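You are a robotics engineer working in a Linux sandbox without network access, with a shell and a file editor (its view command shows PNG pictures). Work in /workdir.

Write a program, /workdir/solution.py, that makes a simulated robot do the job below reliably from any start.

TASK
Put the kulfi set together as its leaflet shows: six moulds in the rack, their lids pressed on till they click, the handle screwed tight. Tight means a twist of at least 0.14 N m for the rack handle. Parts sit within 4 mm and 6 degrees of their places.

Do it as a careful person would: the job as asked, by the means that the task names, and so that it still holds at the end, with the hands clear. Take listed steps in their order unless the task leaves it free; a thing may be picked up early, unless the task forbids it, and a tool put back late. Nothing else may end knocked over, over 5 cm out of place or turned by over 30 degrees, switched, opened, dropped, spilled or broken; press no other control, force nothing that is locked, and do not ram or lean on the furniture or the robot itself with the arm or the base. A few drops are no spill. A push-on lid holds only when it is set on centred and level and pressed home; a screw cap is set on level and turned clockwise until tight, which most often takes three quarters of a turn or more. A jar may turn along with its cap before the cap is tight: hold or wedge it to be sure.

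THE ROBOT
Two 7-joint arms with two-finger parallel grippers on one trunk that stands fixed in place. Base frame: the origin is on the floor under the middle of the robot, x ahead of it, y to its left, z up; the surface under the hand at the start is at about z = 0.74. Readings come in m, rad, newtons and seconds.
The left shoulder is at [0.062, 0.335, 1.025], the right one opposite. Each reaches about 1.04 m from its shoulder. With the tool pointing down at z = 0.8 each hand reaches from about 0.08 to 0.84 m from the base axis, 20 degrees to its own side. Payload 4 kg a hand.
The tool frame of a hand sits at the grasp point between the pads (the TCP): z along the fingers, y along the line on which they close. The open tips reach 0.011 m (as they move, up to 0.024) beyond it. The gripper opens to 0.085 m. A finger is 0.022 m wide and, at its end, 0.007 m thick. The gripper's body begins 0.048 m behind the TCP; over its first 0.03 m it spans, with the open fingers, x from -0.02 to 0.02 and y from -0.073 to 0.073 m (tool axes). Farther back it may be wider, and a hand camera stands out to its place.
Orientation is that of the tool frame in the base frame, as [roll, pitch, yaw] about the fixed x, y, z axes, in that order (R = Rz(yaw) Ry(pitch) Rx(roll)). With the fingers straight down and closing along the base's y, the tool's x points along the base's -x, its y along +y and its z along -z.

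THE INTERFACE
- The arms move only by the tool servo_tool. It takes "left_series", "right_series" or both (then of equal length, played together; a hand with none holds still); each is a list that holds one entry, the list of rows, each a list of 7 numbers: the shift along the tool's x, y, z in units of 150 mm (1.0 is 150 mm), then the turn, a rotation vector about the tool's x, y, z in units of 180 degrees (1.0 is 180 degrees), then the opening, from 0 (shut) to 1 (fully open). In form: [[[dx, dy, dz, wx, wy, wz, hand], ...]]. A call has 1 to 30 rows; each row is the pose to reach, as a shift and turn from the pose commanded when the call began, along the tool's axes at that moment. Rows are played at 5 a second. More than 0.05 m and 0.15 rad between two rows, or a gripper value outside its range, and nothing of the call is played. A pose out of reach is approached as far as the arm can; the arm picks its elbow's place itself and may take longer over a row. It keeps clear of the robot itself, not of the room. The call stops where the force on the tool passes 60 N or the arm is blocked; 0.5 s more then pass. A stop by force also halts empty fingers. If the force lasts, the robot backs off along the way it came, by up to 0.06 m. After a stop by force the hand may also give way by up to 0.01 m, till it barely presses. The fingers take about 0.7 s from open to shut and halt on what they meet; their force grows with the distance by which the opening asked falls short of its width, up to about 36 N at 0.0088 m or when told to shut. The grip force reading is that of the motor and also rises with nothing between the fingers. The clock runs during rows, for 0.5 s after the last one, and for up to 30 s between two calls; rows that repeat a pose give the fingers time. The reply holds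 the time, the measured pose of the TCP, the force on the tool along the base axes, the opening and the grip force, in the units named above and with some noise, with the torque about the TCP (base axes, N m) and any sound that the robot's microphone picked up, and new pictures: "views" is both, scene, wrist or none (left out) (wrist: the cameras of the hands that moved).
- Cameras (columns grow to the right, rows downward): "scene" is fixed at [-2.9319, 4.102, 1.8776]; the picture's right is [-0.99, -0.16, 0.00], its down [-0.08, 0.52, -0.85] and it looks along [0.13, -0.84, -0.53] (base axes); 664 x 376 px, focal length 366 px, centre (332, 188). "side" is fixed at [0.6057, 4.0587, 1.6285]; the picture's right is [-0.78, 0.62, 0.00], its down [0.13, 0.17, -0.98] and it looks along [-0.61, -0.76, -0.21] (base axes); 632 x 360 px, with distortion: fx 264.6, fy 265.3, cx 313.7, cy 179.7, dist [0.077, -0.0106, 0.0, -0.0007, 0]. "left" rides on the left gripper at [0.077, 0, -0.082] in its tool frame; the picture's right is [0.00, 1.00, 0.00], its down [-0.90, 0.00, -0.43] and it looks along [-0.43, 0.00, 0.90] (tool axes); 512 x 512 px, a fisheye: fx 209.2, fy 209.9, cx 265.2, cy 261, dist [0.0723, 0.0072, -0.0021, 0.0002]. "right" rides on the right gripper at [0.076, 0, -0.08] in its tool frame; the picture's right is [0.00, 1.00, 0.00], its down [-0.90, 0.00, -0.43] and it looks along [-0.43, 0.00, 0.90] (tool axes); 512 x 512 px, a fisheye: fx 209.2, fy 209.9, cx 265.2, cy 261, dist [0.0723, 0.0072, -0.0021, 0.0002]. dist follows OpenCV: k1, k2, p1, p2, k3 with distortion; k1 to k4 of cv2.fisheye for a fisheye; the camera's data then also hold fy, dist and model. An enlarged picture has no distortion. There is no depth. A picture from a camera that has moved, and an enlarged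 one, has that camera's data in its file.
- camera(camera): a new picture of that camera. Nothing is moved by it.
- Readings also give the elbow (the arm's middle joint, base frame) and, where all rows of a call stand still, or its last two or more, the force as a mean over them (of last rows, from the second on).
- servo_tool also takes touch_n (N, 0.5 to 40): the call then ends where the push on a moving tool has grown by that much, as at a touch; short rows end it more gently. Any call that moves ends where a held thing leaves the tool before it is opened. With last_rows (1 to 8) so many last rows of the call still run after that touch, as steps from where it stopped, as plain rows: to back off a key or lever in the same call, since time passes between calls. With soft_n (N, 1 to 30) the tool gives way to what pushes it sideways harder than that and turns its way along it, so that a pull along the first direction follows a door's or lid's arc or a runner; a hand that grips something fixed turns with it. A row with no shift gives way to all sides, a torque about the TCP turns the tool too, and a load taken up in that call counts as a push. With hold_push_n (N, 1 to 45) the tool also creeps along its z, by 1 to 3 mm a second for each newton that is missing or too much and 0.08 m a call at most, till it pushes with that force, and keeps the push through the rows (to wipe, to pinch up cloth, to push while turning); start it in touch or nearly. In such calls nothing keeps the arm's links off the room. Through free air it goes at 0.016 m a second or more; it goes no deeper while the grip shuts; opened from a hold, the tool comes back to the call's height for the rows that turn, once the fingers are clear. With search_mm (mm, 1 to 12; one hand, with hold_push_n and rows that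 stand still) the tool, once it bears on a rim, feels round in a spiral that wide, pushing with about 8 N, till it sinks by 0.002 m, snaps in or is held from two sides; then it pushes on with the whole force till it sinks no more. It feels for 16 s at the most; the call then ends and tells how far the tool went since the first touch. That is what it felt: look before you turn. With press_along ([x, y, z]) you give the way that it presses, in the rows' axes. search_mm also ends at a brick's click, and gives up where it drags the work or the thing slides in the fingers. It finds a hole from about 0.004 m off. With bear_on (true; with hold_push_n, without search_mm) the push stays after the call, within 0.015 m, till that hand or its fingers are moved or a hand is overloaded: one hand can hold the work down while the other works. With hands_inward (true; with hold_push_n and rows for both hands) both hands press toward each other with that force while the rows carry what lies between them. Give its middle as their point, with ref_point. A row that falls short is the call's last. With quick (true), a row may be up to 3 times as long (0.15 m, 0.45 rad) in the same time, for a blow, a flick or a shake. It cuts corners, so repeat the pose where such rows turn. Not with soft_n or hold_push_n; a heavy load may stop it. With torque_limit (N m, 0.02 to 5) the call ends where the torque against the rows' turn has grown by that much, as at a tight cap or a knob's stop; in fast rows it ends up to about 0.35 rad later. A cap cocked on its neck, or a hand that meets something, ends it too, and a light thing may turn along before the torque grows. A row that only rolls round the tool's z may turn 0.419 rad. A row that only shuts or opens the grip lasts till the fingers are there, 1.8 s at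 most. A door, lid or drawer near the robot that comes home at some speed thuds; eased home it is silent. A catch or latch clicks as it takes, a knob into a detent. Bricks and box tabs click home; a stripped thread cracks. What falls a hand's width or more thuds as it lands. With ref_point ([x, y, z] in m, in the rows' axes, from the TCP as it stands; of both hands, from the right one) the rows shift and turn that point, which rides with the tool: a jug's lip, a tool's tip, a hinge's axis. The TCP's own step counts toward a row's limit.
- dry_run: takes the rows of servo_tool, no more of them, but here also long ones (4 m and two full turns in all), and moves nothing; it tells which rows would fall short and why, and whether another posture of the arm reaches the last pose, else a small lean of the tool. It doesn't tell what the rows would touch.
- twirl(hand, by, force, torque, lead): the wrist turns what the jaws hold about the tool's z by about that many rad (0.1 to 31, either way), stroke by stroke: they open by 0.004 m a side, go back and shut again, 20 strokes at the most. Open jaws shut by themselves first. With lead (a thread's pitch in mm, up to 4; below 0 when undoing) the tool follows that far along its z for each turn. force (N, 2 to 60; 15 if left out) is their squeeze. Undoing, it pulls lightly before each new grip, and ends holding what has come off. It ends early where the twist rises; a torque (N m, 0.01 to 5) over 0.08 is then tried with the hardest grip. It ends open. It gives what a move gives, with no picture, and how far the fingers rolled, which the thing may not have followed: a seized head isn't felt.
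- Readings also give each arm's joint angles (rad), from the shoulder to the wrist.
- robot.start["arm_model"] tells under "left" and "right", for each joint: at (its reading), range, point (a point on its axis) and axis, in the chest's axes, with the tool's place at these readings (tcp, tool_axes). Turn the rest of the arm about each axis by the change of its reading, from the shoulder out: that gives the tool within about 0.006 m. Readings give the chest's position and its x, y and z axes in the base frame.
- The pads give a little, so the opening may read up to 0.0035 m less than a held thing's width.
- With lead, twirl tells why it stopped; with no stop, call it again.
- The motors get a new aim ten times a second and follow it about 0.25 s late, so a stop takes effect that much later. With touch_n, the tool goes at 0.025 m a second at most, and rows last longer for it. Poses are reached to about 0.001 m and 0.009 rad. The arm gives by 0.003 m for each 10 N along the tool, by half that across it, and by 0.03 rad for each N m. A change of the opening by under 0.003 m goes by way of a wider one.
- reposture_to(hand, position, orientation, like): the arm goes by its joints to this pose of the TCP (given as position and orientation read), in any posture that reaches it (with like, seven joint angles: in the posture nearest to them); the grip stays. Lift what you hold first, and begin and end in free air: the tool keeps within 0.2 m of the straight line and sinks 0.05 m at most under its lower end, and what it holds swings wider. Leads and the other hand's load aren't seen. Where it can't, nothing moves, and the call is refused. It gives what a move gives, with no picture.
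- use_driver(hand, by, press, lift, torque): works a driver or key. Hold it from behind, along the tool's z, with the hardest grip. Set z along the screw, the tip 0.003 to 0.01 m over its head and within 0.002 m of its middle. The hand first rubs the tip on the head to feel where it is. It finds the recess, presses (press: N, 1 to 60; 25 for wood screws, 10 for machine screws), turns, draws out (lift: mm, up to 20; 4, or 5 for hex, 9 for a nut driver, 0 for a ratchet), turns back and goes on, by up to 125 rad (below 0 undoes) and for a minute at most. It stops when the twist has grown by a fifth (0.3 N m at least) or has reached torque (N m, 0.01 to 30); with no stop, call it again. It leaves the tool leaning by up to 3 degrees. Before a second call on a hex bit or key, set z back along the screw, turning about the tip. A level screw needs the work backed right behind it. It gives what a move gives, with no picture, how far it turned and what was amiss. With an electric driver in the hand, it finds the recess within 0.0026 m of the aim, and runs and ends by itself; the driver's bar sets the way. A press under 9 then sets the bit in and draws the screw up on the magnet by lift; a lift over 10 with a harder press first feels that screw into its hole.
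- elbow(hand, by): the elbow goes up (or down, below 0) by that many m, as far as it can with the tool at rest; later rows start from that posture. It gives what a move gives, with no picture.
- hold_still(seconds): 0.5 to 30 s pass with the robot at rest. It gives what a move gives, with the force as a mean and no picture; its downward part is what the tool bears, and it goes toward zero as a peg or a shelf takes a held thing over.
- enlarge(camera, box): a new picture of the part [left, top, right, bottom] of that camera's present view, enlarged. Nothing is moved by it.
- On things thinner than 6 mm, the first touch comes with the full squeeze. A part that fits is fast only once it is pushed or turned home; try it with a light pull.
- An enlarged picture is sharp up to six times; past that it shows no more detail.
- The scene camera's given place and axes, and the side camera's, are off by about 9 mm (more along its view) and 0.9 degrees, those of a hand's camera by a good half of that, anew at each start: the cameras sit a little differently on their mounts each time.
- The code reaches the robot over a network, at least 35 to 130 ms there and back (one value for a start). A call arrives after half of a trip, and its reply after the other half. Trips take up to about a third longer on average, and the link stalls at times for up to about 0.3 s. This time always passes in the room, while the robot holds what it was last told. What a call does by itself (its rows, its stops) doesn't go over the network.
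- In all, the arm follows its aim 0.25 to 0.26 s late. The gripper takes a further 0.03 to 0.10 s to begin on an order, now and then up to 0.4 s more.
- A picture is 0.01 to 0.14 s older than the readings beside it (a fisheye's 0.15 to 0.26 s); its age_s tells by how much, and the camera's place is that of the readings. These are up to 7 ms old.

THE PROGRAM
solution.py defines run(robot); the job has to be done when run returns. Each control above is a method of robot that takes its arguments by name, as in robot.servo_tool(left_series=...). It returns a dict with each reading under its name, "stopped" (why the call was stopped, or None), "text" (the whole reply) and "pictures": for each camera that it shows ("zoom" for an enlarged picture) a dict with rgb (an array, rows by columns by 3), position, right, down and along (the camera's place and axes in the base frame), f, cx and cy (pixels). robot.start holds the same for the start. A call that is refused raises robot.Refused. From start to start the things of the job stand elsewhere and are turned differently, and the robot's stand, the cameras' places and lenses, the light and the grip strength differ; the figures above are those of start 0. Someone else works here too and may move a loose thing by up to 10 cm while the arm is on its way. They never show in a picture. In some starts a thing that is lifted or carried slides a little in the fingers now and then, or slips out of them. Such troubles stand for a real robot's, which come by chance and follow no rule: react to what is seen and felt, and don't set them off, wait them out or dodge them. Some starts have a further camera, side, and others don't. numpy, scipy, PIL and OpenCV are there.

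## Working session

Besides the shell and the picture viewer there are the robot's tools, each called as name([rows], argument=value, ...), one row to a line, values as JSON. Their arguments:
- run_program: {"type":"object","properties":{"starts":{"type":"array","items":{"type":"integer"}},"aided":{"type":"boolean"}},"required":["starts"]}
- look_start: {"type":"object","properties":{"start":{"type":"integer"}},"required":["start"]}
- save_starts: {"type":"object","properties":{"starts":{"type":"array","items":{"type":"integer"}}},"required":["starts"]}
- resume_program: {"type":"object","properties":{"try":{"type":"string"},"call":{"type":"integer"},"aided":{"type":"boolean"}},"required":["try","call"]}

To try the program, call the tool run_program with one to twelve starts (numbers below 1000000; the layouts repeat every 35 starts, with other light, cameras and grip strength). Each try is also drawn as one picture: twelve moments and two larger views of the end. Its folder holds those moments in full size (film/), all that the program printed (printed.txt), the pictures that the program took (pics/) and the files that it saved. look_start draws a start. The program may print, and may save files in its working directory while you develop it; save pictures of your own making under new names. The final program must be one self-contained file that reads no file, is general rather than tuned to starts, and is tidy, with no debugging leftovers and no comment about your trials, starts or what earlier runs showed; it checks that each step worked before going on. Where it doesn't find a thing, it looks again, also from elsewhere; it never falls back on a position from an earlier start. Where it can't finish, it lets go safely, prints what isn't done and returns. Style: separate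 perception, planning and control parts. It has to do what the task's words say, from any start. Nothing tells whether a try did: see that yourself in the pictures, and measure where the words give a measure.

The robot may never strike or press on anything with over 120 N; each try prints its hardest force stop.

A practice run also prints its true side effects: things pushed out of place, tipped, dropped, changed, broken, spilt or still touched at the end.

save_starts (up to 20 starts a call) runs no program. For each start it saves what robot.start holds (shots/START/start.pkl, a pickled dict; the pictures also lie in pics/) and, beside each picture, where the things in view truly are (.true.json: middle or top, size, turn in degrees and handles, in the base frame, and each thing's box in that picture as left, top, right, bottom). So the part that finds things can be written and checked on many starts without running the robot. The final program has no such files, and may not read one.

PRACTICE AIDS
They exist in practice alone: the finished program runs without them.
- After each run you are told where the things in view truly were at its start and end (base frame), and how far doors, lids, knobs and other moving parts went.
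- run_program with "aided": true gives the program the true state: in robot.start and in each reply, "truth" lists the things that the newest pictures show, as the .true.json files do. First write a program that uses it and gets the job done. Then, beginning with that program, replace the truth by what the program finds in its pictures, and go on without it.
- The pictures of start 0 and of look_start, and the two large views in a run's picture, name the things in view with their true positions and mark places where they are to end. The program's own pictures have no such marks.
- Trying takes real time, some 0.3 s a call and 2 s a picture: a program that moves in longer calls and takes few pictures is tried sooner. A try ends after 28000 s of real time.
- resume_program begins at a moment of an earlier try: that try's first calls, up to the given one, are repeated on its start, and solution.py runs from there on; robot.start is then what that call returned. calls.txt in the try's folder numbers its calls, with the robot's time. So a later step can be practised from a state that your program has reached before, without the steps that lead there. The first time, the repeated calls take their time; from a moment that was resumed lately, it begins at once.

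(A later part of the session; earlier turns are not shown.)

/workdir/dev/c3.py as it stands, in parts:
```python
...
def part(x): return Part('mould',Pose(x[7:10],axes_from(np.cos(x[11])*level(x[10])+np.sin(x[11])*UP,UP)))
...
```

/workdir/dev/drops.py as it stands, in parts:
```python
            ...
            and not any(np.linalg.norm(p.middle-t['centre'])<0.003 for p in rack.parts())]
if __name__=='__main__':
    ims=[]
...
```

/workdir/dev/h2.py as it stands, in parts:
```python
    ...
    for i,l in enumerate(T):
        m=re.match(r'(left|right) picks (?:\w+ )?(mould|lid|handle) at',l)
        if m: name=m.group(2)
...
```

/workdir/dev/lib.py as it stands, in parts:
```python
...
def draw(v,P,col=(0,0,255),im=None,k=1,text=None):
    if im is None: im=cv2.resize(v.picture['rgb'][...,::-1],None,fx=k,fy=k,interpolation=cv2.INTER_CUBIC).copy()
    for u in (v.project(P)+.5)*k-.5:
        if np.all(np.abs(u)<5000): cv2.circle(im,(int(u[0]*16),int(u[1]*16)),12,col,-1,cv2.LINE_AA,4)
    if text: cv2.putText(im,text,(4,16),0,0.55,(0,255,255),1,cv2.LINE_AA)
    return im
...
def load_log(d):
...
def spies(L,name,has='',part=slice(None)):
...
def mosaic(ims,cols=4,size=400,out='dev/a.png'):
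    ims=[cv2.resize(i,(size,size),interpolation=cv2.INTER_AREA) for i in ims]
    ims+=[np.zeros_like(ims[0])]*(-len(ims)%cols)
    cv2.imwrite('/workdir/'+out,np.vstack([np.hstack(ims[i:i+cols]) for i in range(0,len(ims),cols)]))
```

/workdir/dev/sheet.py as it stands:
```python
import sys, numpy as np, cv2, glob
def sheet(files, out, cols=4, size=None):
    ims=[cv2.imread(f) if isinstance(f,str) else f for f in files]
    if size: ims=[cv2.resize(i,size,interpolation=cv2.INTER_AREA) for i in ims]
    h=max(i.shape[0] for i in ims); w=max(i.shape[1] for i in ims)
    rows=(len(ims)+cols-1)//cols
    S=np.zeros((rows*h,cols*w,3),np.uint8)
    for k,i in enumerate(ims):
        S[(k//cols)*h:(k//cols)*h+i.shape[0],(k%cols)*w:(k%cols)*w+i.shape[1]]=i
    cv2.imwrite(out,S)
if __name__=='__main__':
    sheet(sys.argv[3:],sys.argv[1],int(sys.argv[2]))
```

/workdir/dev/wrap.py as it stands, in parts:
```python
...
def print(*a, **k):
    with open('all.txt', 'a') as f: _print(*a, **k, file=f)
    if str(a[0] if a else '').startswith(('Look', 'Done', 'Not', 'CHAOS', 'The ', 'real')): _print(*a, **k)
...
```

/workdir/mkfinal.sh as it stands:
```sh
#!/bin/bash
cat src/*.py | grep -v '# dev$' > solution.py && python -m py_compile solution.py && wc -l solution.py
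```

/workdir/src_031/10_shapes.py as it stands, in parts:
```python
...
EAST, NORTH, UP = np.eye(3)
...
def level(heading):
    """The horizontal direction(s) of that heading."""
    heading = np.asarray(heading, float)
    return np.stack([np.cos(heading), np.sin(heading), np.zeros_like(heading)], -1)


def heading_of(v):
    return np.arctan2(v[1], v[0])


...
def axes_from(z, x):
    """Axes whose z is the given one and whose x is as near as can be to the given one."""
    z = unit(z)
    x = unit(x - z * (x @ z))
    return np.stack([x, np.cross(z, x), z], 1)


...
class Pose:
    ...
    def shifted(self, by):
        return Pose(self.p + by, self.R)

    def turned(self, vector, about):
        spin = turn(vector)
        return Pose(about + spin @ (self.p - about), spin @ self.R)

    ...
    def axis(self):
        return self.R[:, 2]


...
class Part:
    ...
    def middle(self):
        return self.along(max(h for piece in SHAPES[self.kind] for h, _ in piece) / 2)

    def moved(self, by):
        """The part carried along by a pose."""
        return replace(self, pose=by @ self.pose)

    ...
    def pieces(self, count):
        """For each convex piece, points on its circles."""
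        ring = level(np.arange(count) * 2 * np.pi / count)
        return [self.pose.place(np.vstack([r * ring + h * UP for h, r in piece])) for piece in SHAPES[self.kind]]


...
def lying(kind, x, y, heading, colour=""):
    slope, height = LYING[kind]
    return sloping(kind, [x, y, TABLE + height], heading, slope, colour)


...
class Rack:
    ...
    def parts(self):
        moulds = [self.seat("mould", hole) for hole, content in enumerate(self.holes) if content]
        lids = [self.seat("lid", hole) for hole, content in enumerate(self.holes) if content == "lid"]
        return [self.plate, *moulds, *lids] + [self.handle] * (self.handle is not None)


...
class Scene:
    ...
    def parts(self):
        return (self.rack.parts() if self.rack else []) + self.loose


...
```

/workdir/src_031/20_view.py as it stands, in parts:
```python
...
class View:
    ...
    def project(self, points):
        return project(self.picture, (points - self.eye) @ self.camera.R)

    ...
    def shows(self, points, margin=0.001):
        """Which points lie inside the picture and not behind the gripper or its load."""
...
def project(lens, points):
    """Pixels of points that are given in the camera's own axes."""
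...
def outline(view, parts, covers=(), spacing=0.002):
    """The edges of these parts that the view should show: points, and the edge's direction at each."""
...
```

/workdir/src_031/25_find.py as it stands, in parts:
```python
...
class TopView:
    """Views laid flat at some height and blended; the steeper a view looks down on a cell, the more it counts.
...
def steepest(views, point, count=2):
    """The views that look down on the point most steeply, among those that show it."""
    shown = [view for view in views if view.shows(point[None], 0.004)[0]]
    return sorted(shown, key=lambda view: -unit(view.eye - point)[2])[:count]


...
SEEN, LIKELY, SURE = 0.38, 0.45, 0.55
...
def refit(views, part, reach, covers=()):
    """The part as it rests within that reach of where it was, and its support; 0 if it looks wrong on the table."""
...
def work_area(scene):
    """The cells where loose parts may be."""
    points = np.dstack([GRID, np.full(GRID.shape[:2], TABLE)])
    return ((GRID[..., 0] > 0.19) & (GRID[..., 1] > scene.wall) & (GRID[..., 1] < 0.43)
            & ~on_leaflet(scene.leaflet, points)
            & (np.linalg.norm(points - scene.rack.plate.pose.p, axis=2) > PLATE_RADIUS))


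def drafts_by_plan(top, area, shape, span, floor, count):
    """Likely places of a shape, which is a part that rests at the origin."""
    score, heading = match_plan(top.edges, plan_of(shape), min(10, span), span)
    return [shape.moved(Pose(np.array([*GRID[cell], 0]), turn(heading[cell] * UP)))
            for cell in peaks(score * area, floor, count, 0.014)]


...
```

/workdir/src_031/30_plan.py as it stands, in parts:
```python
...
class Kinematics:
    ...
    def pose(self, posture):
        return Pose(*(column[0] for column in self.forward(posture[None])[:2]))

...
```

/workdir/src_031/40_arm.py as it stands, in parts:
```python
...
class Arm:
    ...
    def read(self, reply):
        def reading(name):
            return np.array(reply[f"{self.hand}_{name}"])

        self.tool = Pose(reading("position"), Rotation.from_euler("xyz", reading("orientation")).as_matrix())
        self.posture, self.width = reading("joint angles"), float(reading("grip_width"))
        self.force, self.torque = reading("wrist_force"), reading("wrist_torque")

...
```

```bash
cd /workdir && cat runs/02[2-9]_*/printed.txt runs/03*/printed.txt | grep -E "^(Looking|The |Not)" | sed -E 's/(green|yellow|pink) //; s/(left|right) //; s/[0-9]\.[0-9]+/N/' | sort | uniq -c | sort -rn; cat > dev/r3.py <<'E'
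exec(open('/workdir/dev/lib.py').read())
L=load_log('032_start24')
S=spies(L,'find_on_table')
T=lying('mould',0.514,-0.348,0)
ims=[]
for (views,scene,wanted),found in S[:3]:
    print([(p.name,p.middle.round(3).tolist(),round(float(np.degrees(heading_of(p.pose.axis)))),round(float(s),2)) for p,s in found if p.kind=='mould' and np.linalg.norm(p.middle-T.middle)<0.06])
(views,scene,wanted),found=S[0]
low=TopView(views,0.013); area=work_area(scene)
for d in drafts_by_plan(low,area,lying('mould',0,0,0),360,0.22,24):
    if np.linalg.norm(d.middle-T.middle)<0.06: print('draft',d.middle,np.degrees(heading_of(d.pose.axis)))
near=[(p,s) for p,s in found if p.kind=='mould' and np.linalg.norm(p.middle-T.middle)<0.06]
for p,s in near[:2]:
  for v in steepest(views,T.middle,2):
    im=draw(v,outline(v,[p])[0],k=6); u=(v.project(T.middle)*6).astype(int)
    ims.append(im[max(0,u[1]-250):u[1]+250,max(0,u[0]-250):u[0]+250])
R=[r for r in spies(L,'refit') if len(r[0][0])==1 and r[0][1].kind=='mould' and np.linalg.norm(r[0][1].middle-T.middle)<0.03 and 'dist' not in r[0][0][0].picture]
for (vs,p,reach,cov),(q,s) in R[:4]:
    print(reach,p.middle,np.degrees(heading_of(p.pose.axis)),q.middle,np.degrees(heading_of(q.pose.axis)),s)
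    ims.append(draw(vs[0],outline(vs[0],[q])[0],im=draw(vs[0],outline(vs[0],[p])[0],(255,0,0))))
mosaic(ims)
E
cd dev && python r3.py
```

```text
     23 Looking again, since the lid slipped out of the hand.
     18 Looking again, since the mould slipped out of the hand.
     16 Looking again, since no lid is within reach.
     14 Looking again, since the way down isn't free for the hand.
     14 Looking again, since the fingers shut to N m, which doesn't fit the lid.
     13 Looking again, since the mould is no longer where it was.
     13 Looking again, since the handle slipped out of the hand.
      9 The mould didn't go into its place.
      9 Looking again, since the rack is no longer where it was.
      7 Looking again, since no mould is within reach.
      5 Looking again, since the hand met something on its way.
      3 Looking again, since the lid is no longer where it was.
      3 Looking again, since the camera's views of the rack don't agree.
      2 Not done: put the handle on; screw the handle tight.
      2 Not done: put a mould in; put a lid on; put a green lid on; put a yellow lid on; put a yellow lid on; put a pink lid on; put a pink lid on; put the handle on; screw the handle tight.
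      2 Not done: put a lid on; put a yellow lid on; put a pink lid on; put a pink lid on; put the handle on; screw the handle tight.
      2 Not done: put a lid on; put a green lid on; put a yellow lid on; put a yellow lid on; put a pink lid on; put a pink lid on; put the handle on; screw the handle tight.
      2 Looking again, since the mould had to be pushed into the open.
      1 The lid didn't go into its place.
      1 Not done: put a lid on; put a yellow lid on; put a yellow lid on; put a pink lid on; put a pink lid on; put the handle on; screw the handle tight.
      1 Not done: put a lid on; put a pink lid on; put a pink lid on; put the handle on; screw the handle tight.
      1 Looking again, since the tries to put a mould in lead nowhere.
      1 Looking again, since the lid had to be pushed into the open.
      1 Looking again, since the handle had to be pushed into the open.
      1 Looking again, since the hand doesn't bear on the rack.
      1 Looking again, since no handle is to be seen in its place.
[('mould', [0.506, -0.352, 0.752], -112, 0.55), ('mould', [0.506, -0.352, 0.752], -112, 0.54), ('mould', [0.501, -0.379, 0.783], -90, 0.2)]
[('mould', [0.506, -0.353, 0.752], -111, 0.41), ('mould', [0.526, -0.348, 0.752], -100, 0.49)]
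[('mould', [0.525, -0.351, 0.752], -100, 0.44), ('mould', [0.508, -0.346, 0.752], -115, 0.54), ('mould', [0.503, -0.364, 0.752], -114, 0.46), ('mould', [0.525, -0.351, 0.752], -100, 0.44), ('mould', [0.498, -0.393, 0.783], -90, 0.18)]
draft [ 0.51   -0.344   0.7522] -109.99999999999999
draft [ 0.506  -0.356   0.7522] -109.99999999999999
0.008 [ 0.5255 -0.3479  0.7522] -100.32673037417099 [ 0.5216 -0.3502  0.7522] -96.22862670676331 0.1329525320167802
0.016 [ 0.5255 -0.3479  0.7522] -100.32673037417099 [ 0.5222 -0.3503  0.7522] -95.27918945522728 0.1666081891241636
0.008 [ 0.5075 -0.3454  0.7522] -112.92141065017515 [ 0.5141 -0.3486  0.7522] -107.66672990549773 0.6068075708132021
```

View /workdir/dev/a.png

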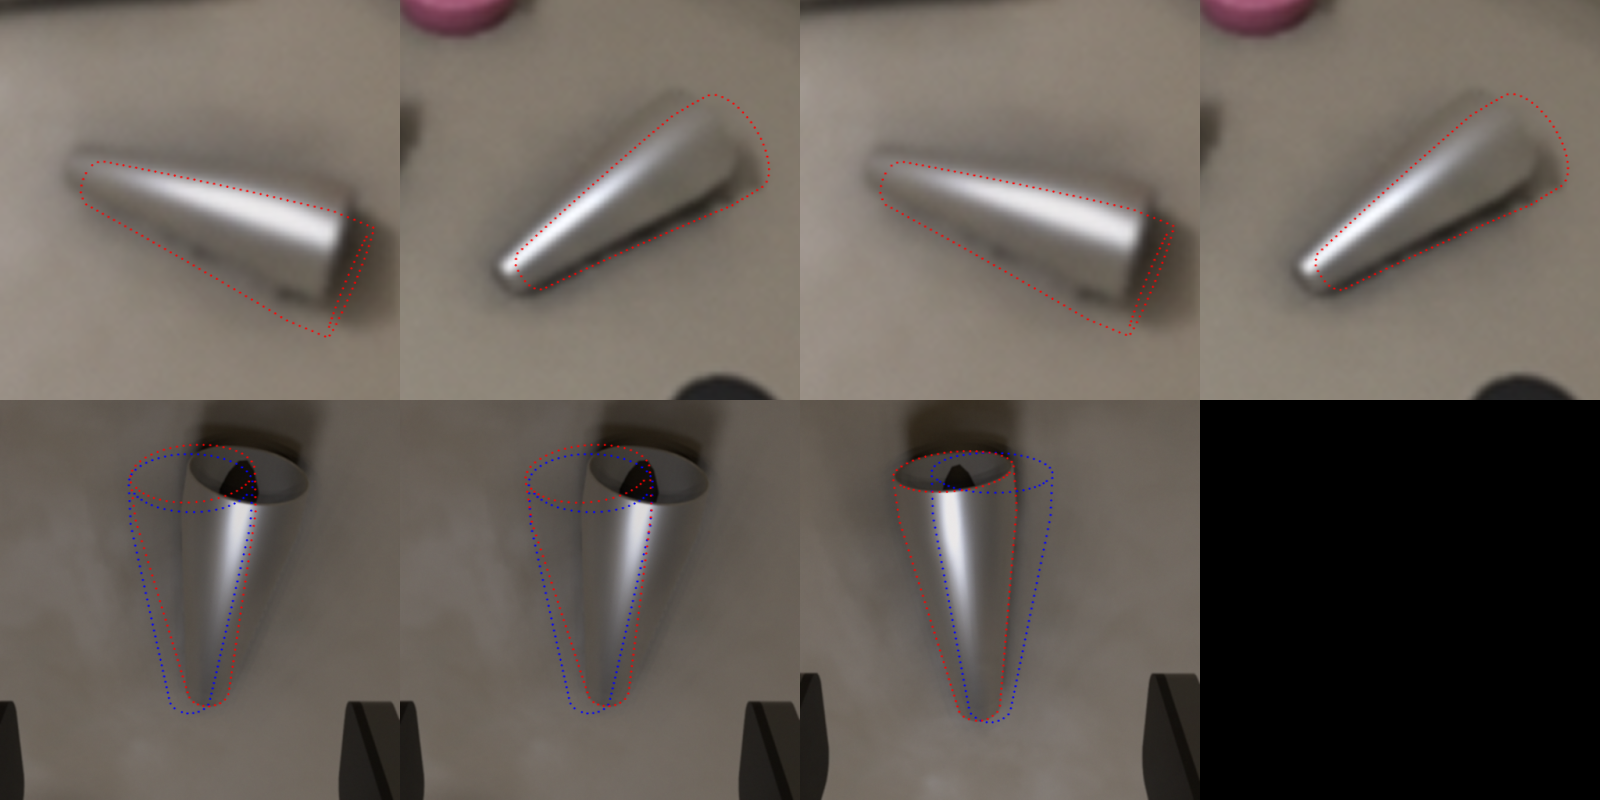

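```bash
cd /workdir && ls -d runs/*/log.pkl | wc -l; nproc; cat > dev/r4.py <<'E'
exec(open('/workdir/dev/lib.py').read())
from multiprocessing import Pool
def old(view,part,covers):
    seen,support=refit([view],part,0.008,covers)
    if support<SURE: seen,support=max((seen,support),refit([view],part,0.016,covers),key=lambda p:p[1])
    return seen,support
def new(view,part,covers):
    best=refit([view],part,0.008,covers)
    if best[1]>0.6: return best
    axes=axes_from(UP,part.pose.R[:,0]+part.pose.axis)
    axes=axes_from(UP,part.pose.axis) if abs(part.pose.axis[2])<0.9 else np.eye(3)
    fits=[best]+[refit([view],part.moved(Pose(axes@[x,y,0])),0.006,covers) for x in (-0.009,0.009) for y in (-0.014,-0.005,0.005,0.014)]
    best=max(fits,key=lambda p:p[1])
    return max(best,refit([view],best[0],0.003,covers),key=lambda p:p[1])
def work(d):
    cv2.setNumThreads(1)
    L=load_log(d); rng=np.random.default_rng(1); out=[]
    R=[r for r in spies(L,'refit') if len(r[0][0])==1 and 'dist' not in r[0][0][0].picture and r[0][2]==0.008 and r[1][1]>0.5]
    for (vs,p,reach,cov),(q,s) in R:
        if q.kind!='mould' and rng.random()<0.6: continue
        for k in range(2):
            a=rng.uniform(0,6.3); st=replace(q,pose=q.pose.turned(UP*rng.uniform(-.15,.15),q.middle).shifted(level(a)*rng.uniform(0.004,0.016)*k))
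            row=[q.kind,k,s]
            for f in (old,new):
                t=time.process_time(); r,su=f(vs[0],st,cov); row+=[np.linalg.norm(r.middle-q.middle),su,time.process_time()-t]
            out.append(row)
    return out
if __name__=='__main__':
    D=sorted(os.path.dirname(f) for f in glob.glob('/workdir/runs/0[23][28]_*/log.pkl'))
    with Pool(4) as P: rows=sum(P.map(work,D),[])
    pickle.dump(rows,open('/tmp/r4.pkl','wb'))
    for kind in ('mould','lid','handle'):
      for k in (0,1):
        A=np.array([r[2:] for r in rows if r[0]==kind and r[1]==k])
        for name,o in (('old',1),('new',4)):
            print(kind,k,name,len(A),'right',((A[:,o]<0.002)&(A[:,o+1]>SEEN)).sum(),'rejected',(A[:,o+1]<=SEEN).sum(),'wrong',((A[:,o]>=0.002)&(A[:,o+1]>SEEN)).sum(),'t',A[:,o+2].mean().round(2),A[:,o+2].max().round(2))
E
cd dev && OMP_NUM_THREADS=1 timeout 570 python r4.py
```

```text
95
2
mould 0 old 184 right 184 rejected 0 wrong 0 t 0.14 0.35
mould 0 new 184 right 184 rejected 0 wrong 0 t 0.28 1.78
mould 1 old 184 right 180 rejected 3 wrong 1 t 0.15 0.4
mould 1 new 184 right 184 rejected 0 wrong 0 t 0.38 1.78
lid 0 old 71 right 71 rejected 0 wrong 0 t 0.1 0.14
lid 0 new 71 right 71 rejected 0 wrong 0 t 0.1 0.14
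lid 1 old 71 right 70 rejected 0 wrong 1 t 0.1 0.26
lid 1 new 71 right 71 rejected 0 wrong 0 t 0.17 1.25
handle 0 old 8 right 8 rejected 0 wrong 0 t 0.16 0.19
handle 0 new 8 right 8 rejected 0 wrong 0 t 0.14 0.2
handle 1 old 8 right 8 rejected 0 wrong 0 t 0.16 0.24
handle 1 new 8 right 8 rejected 0 wrong 0 t 0.29 1.23
```

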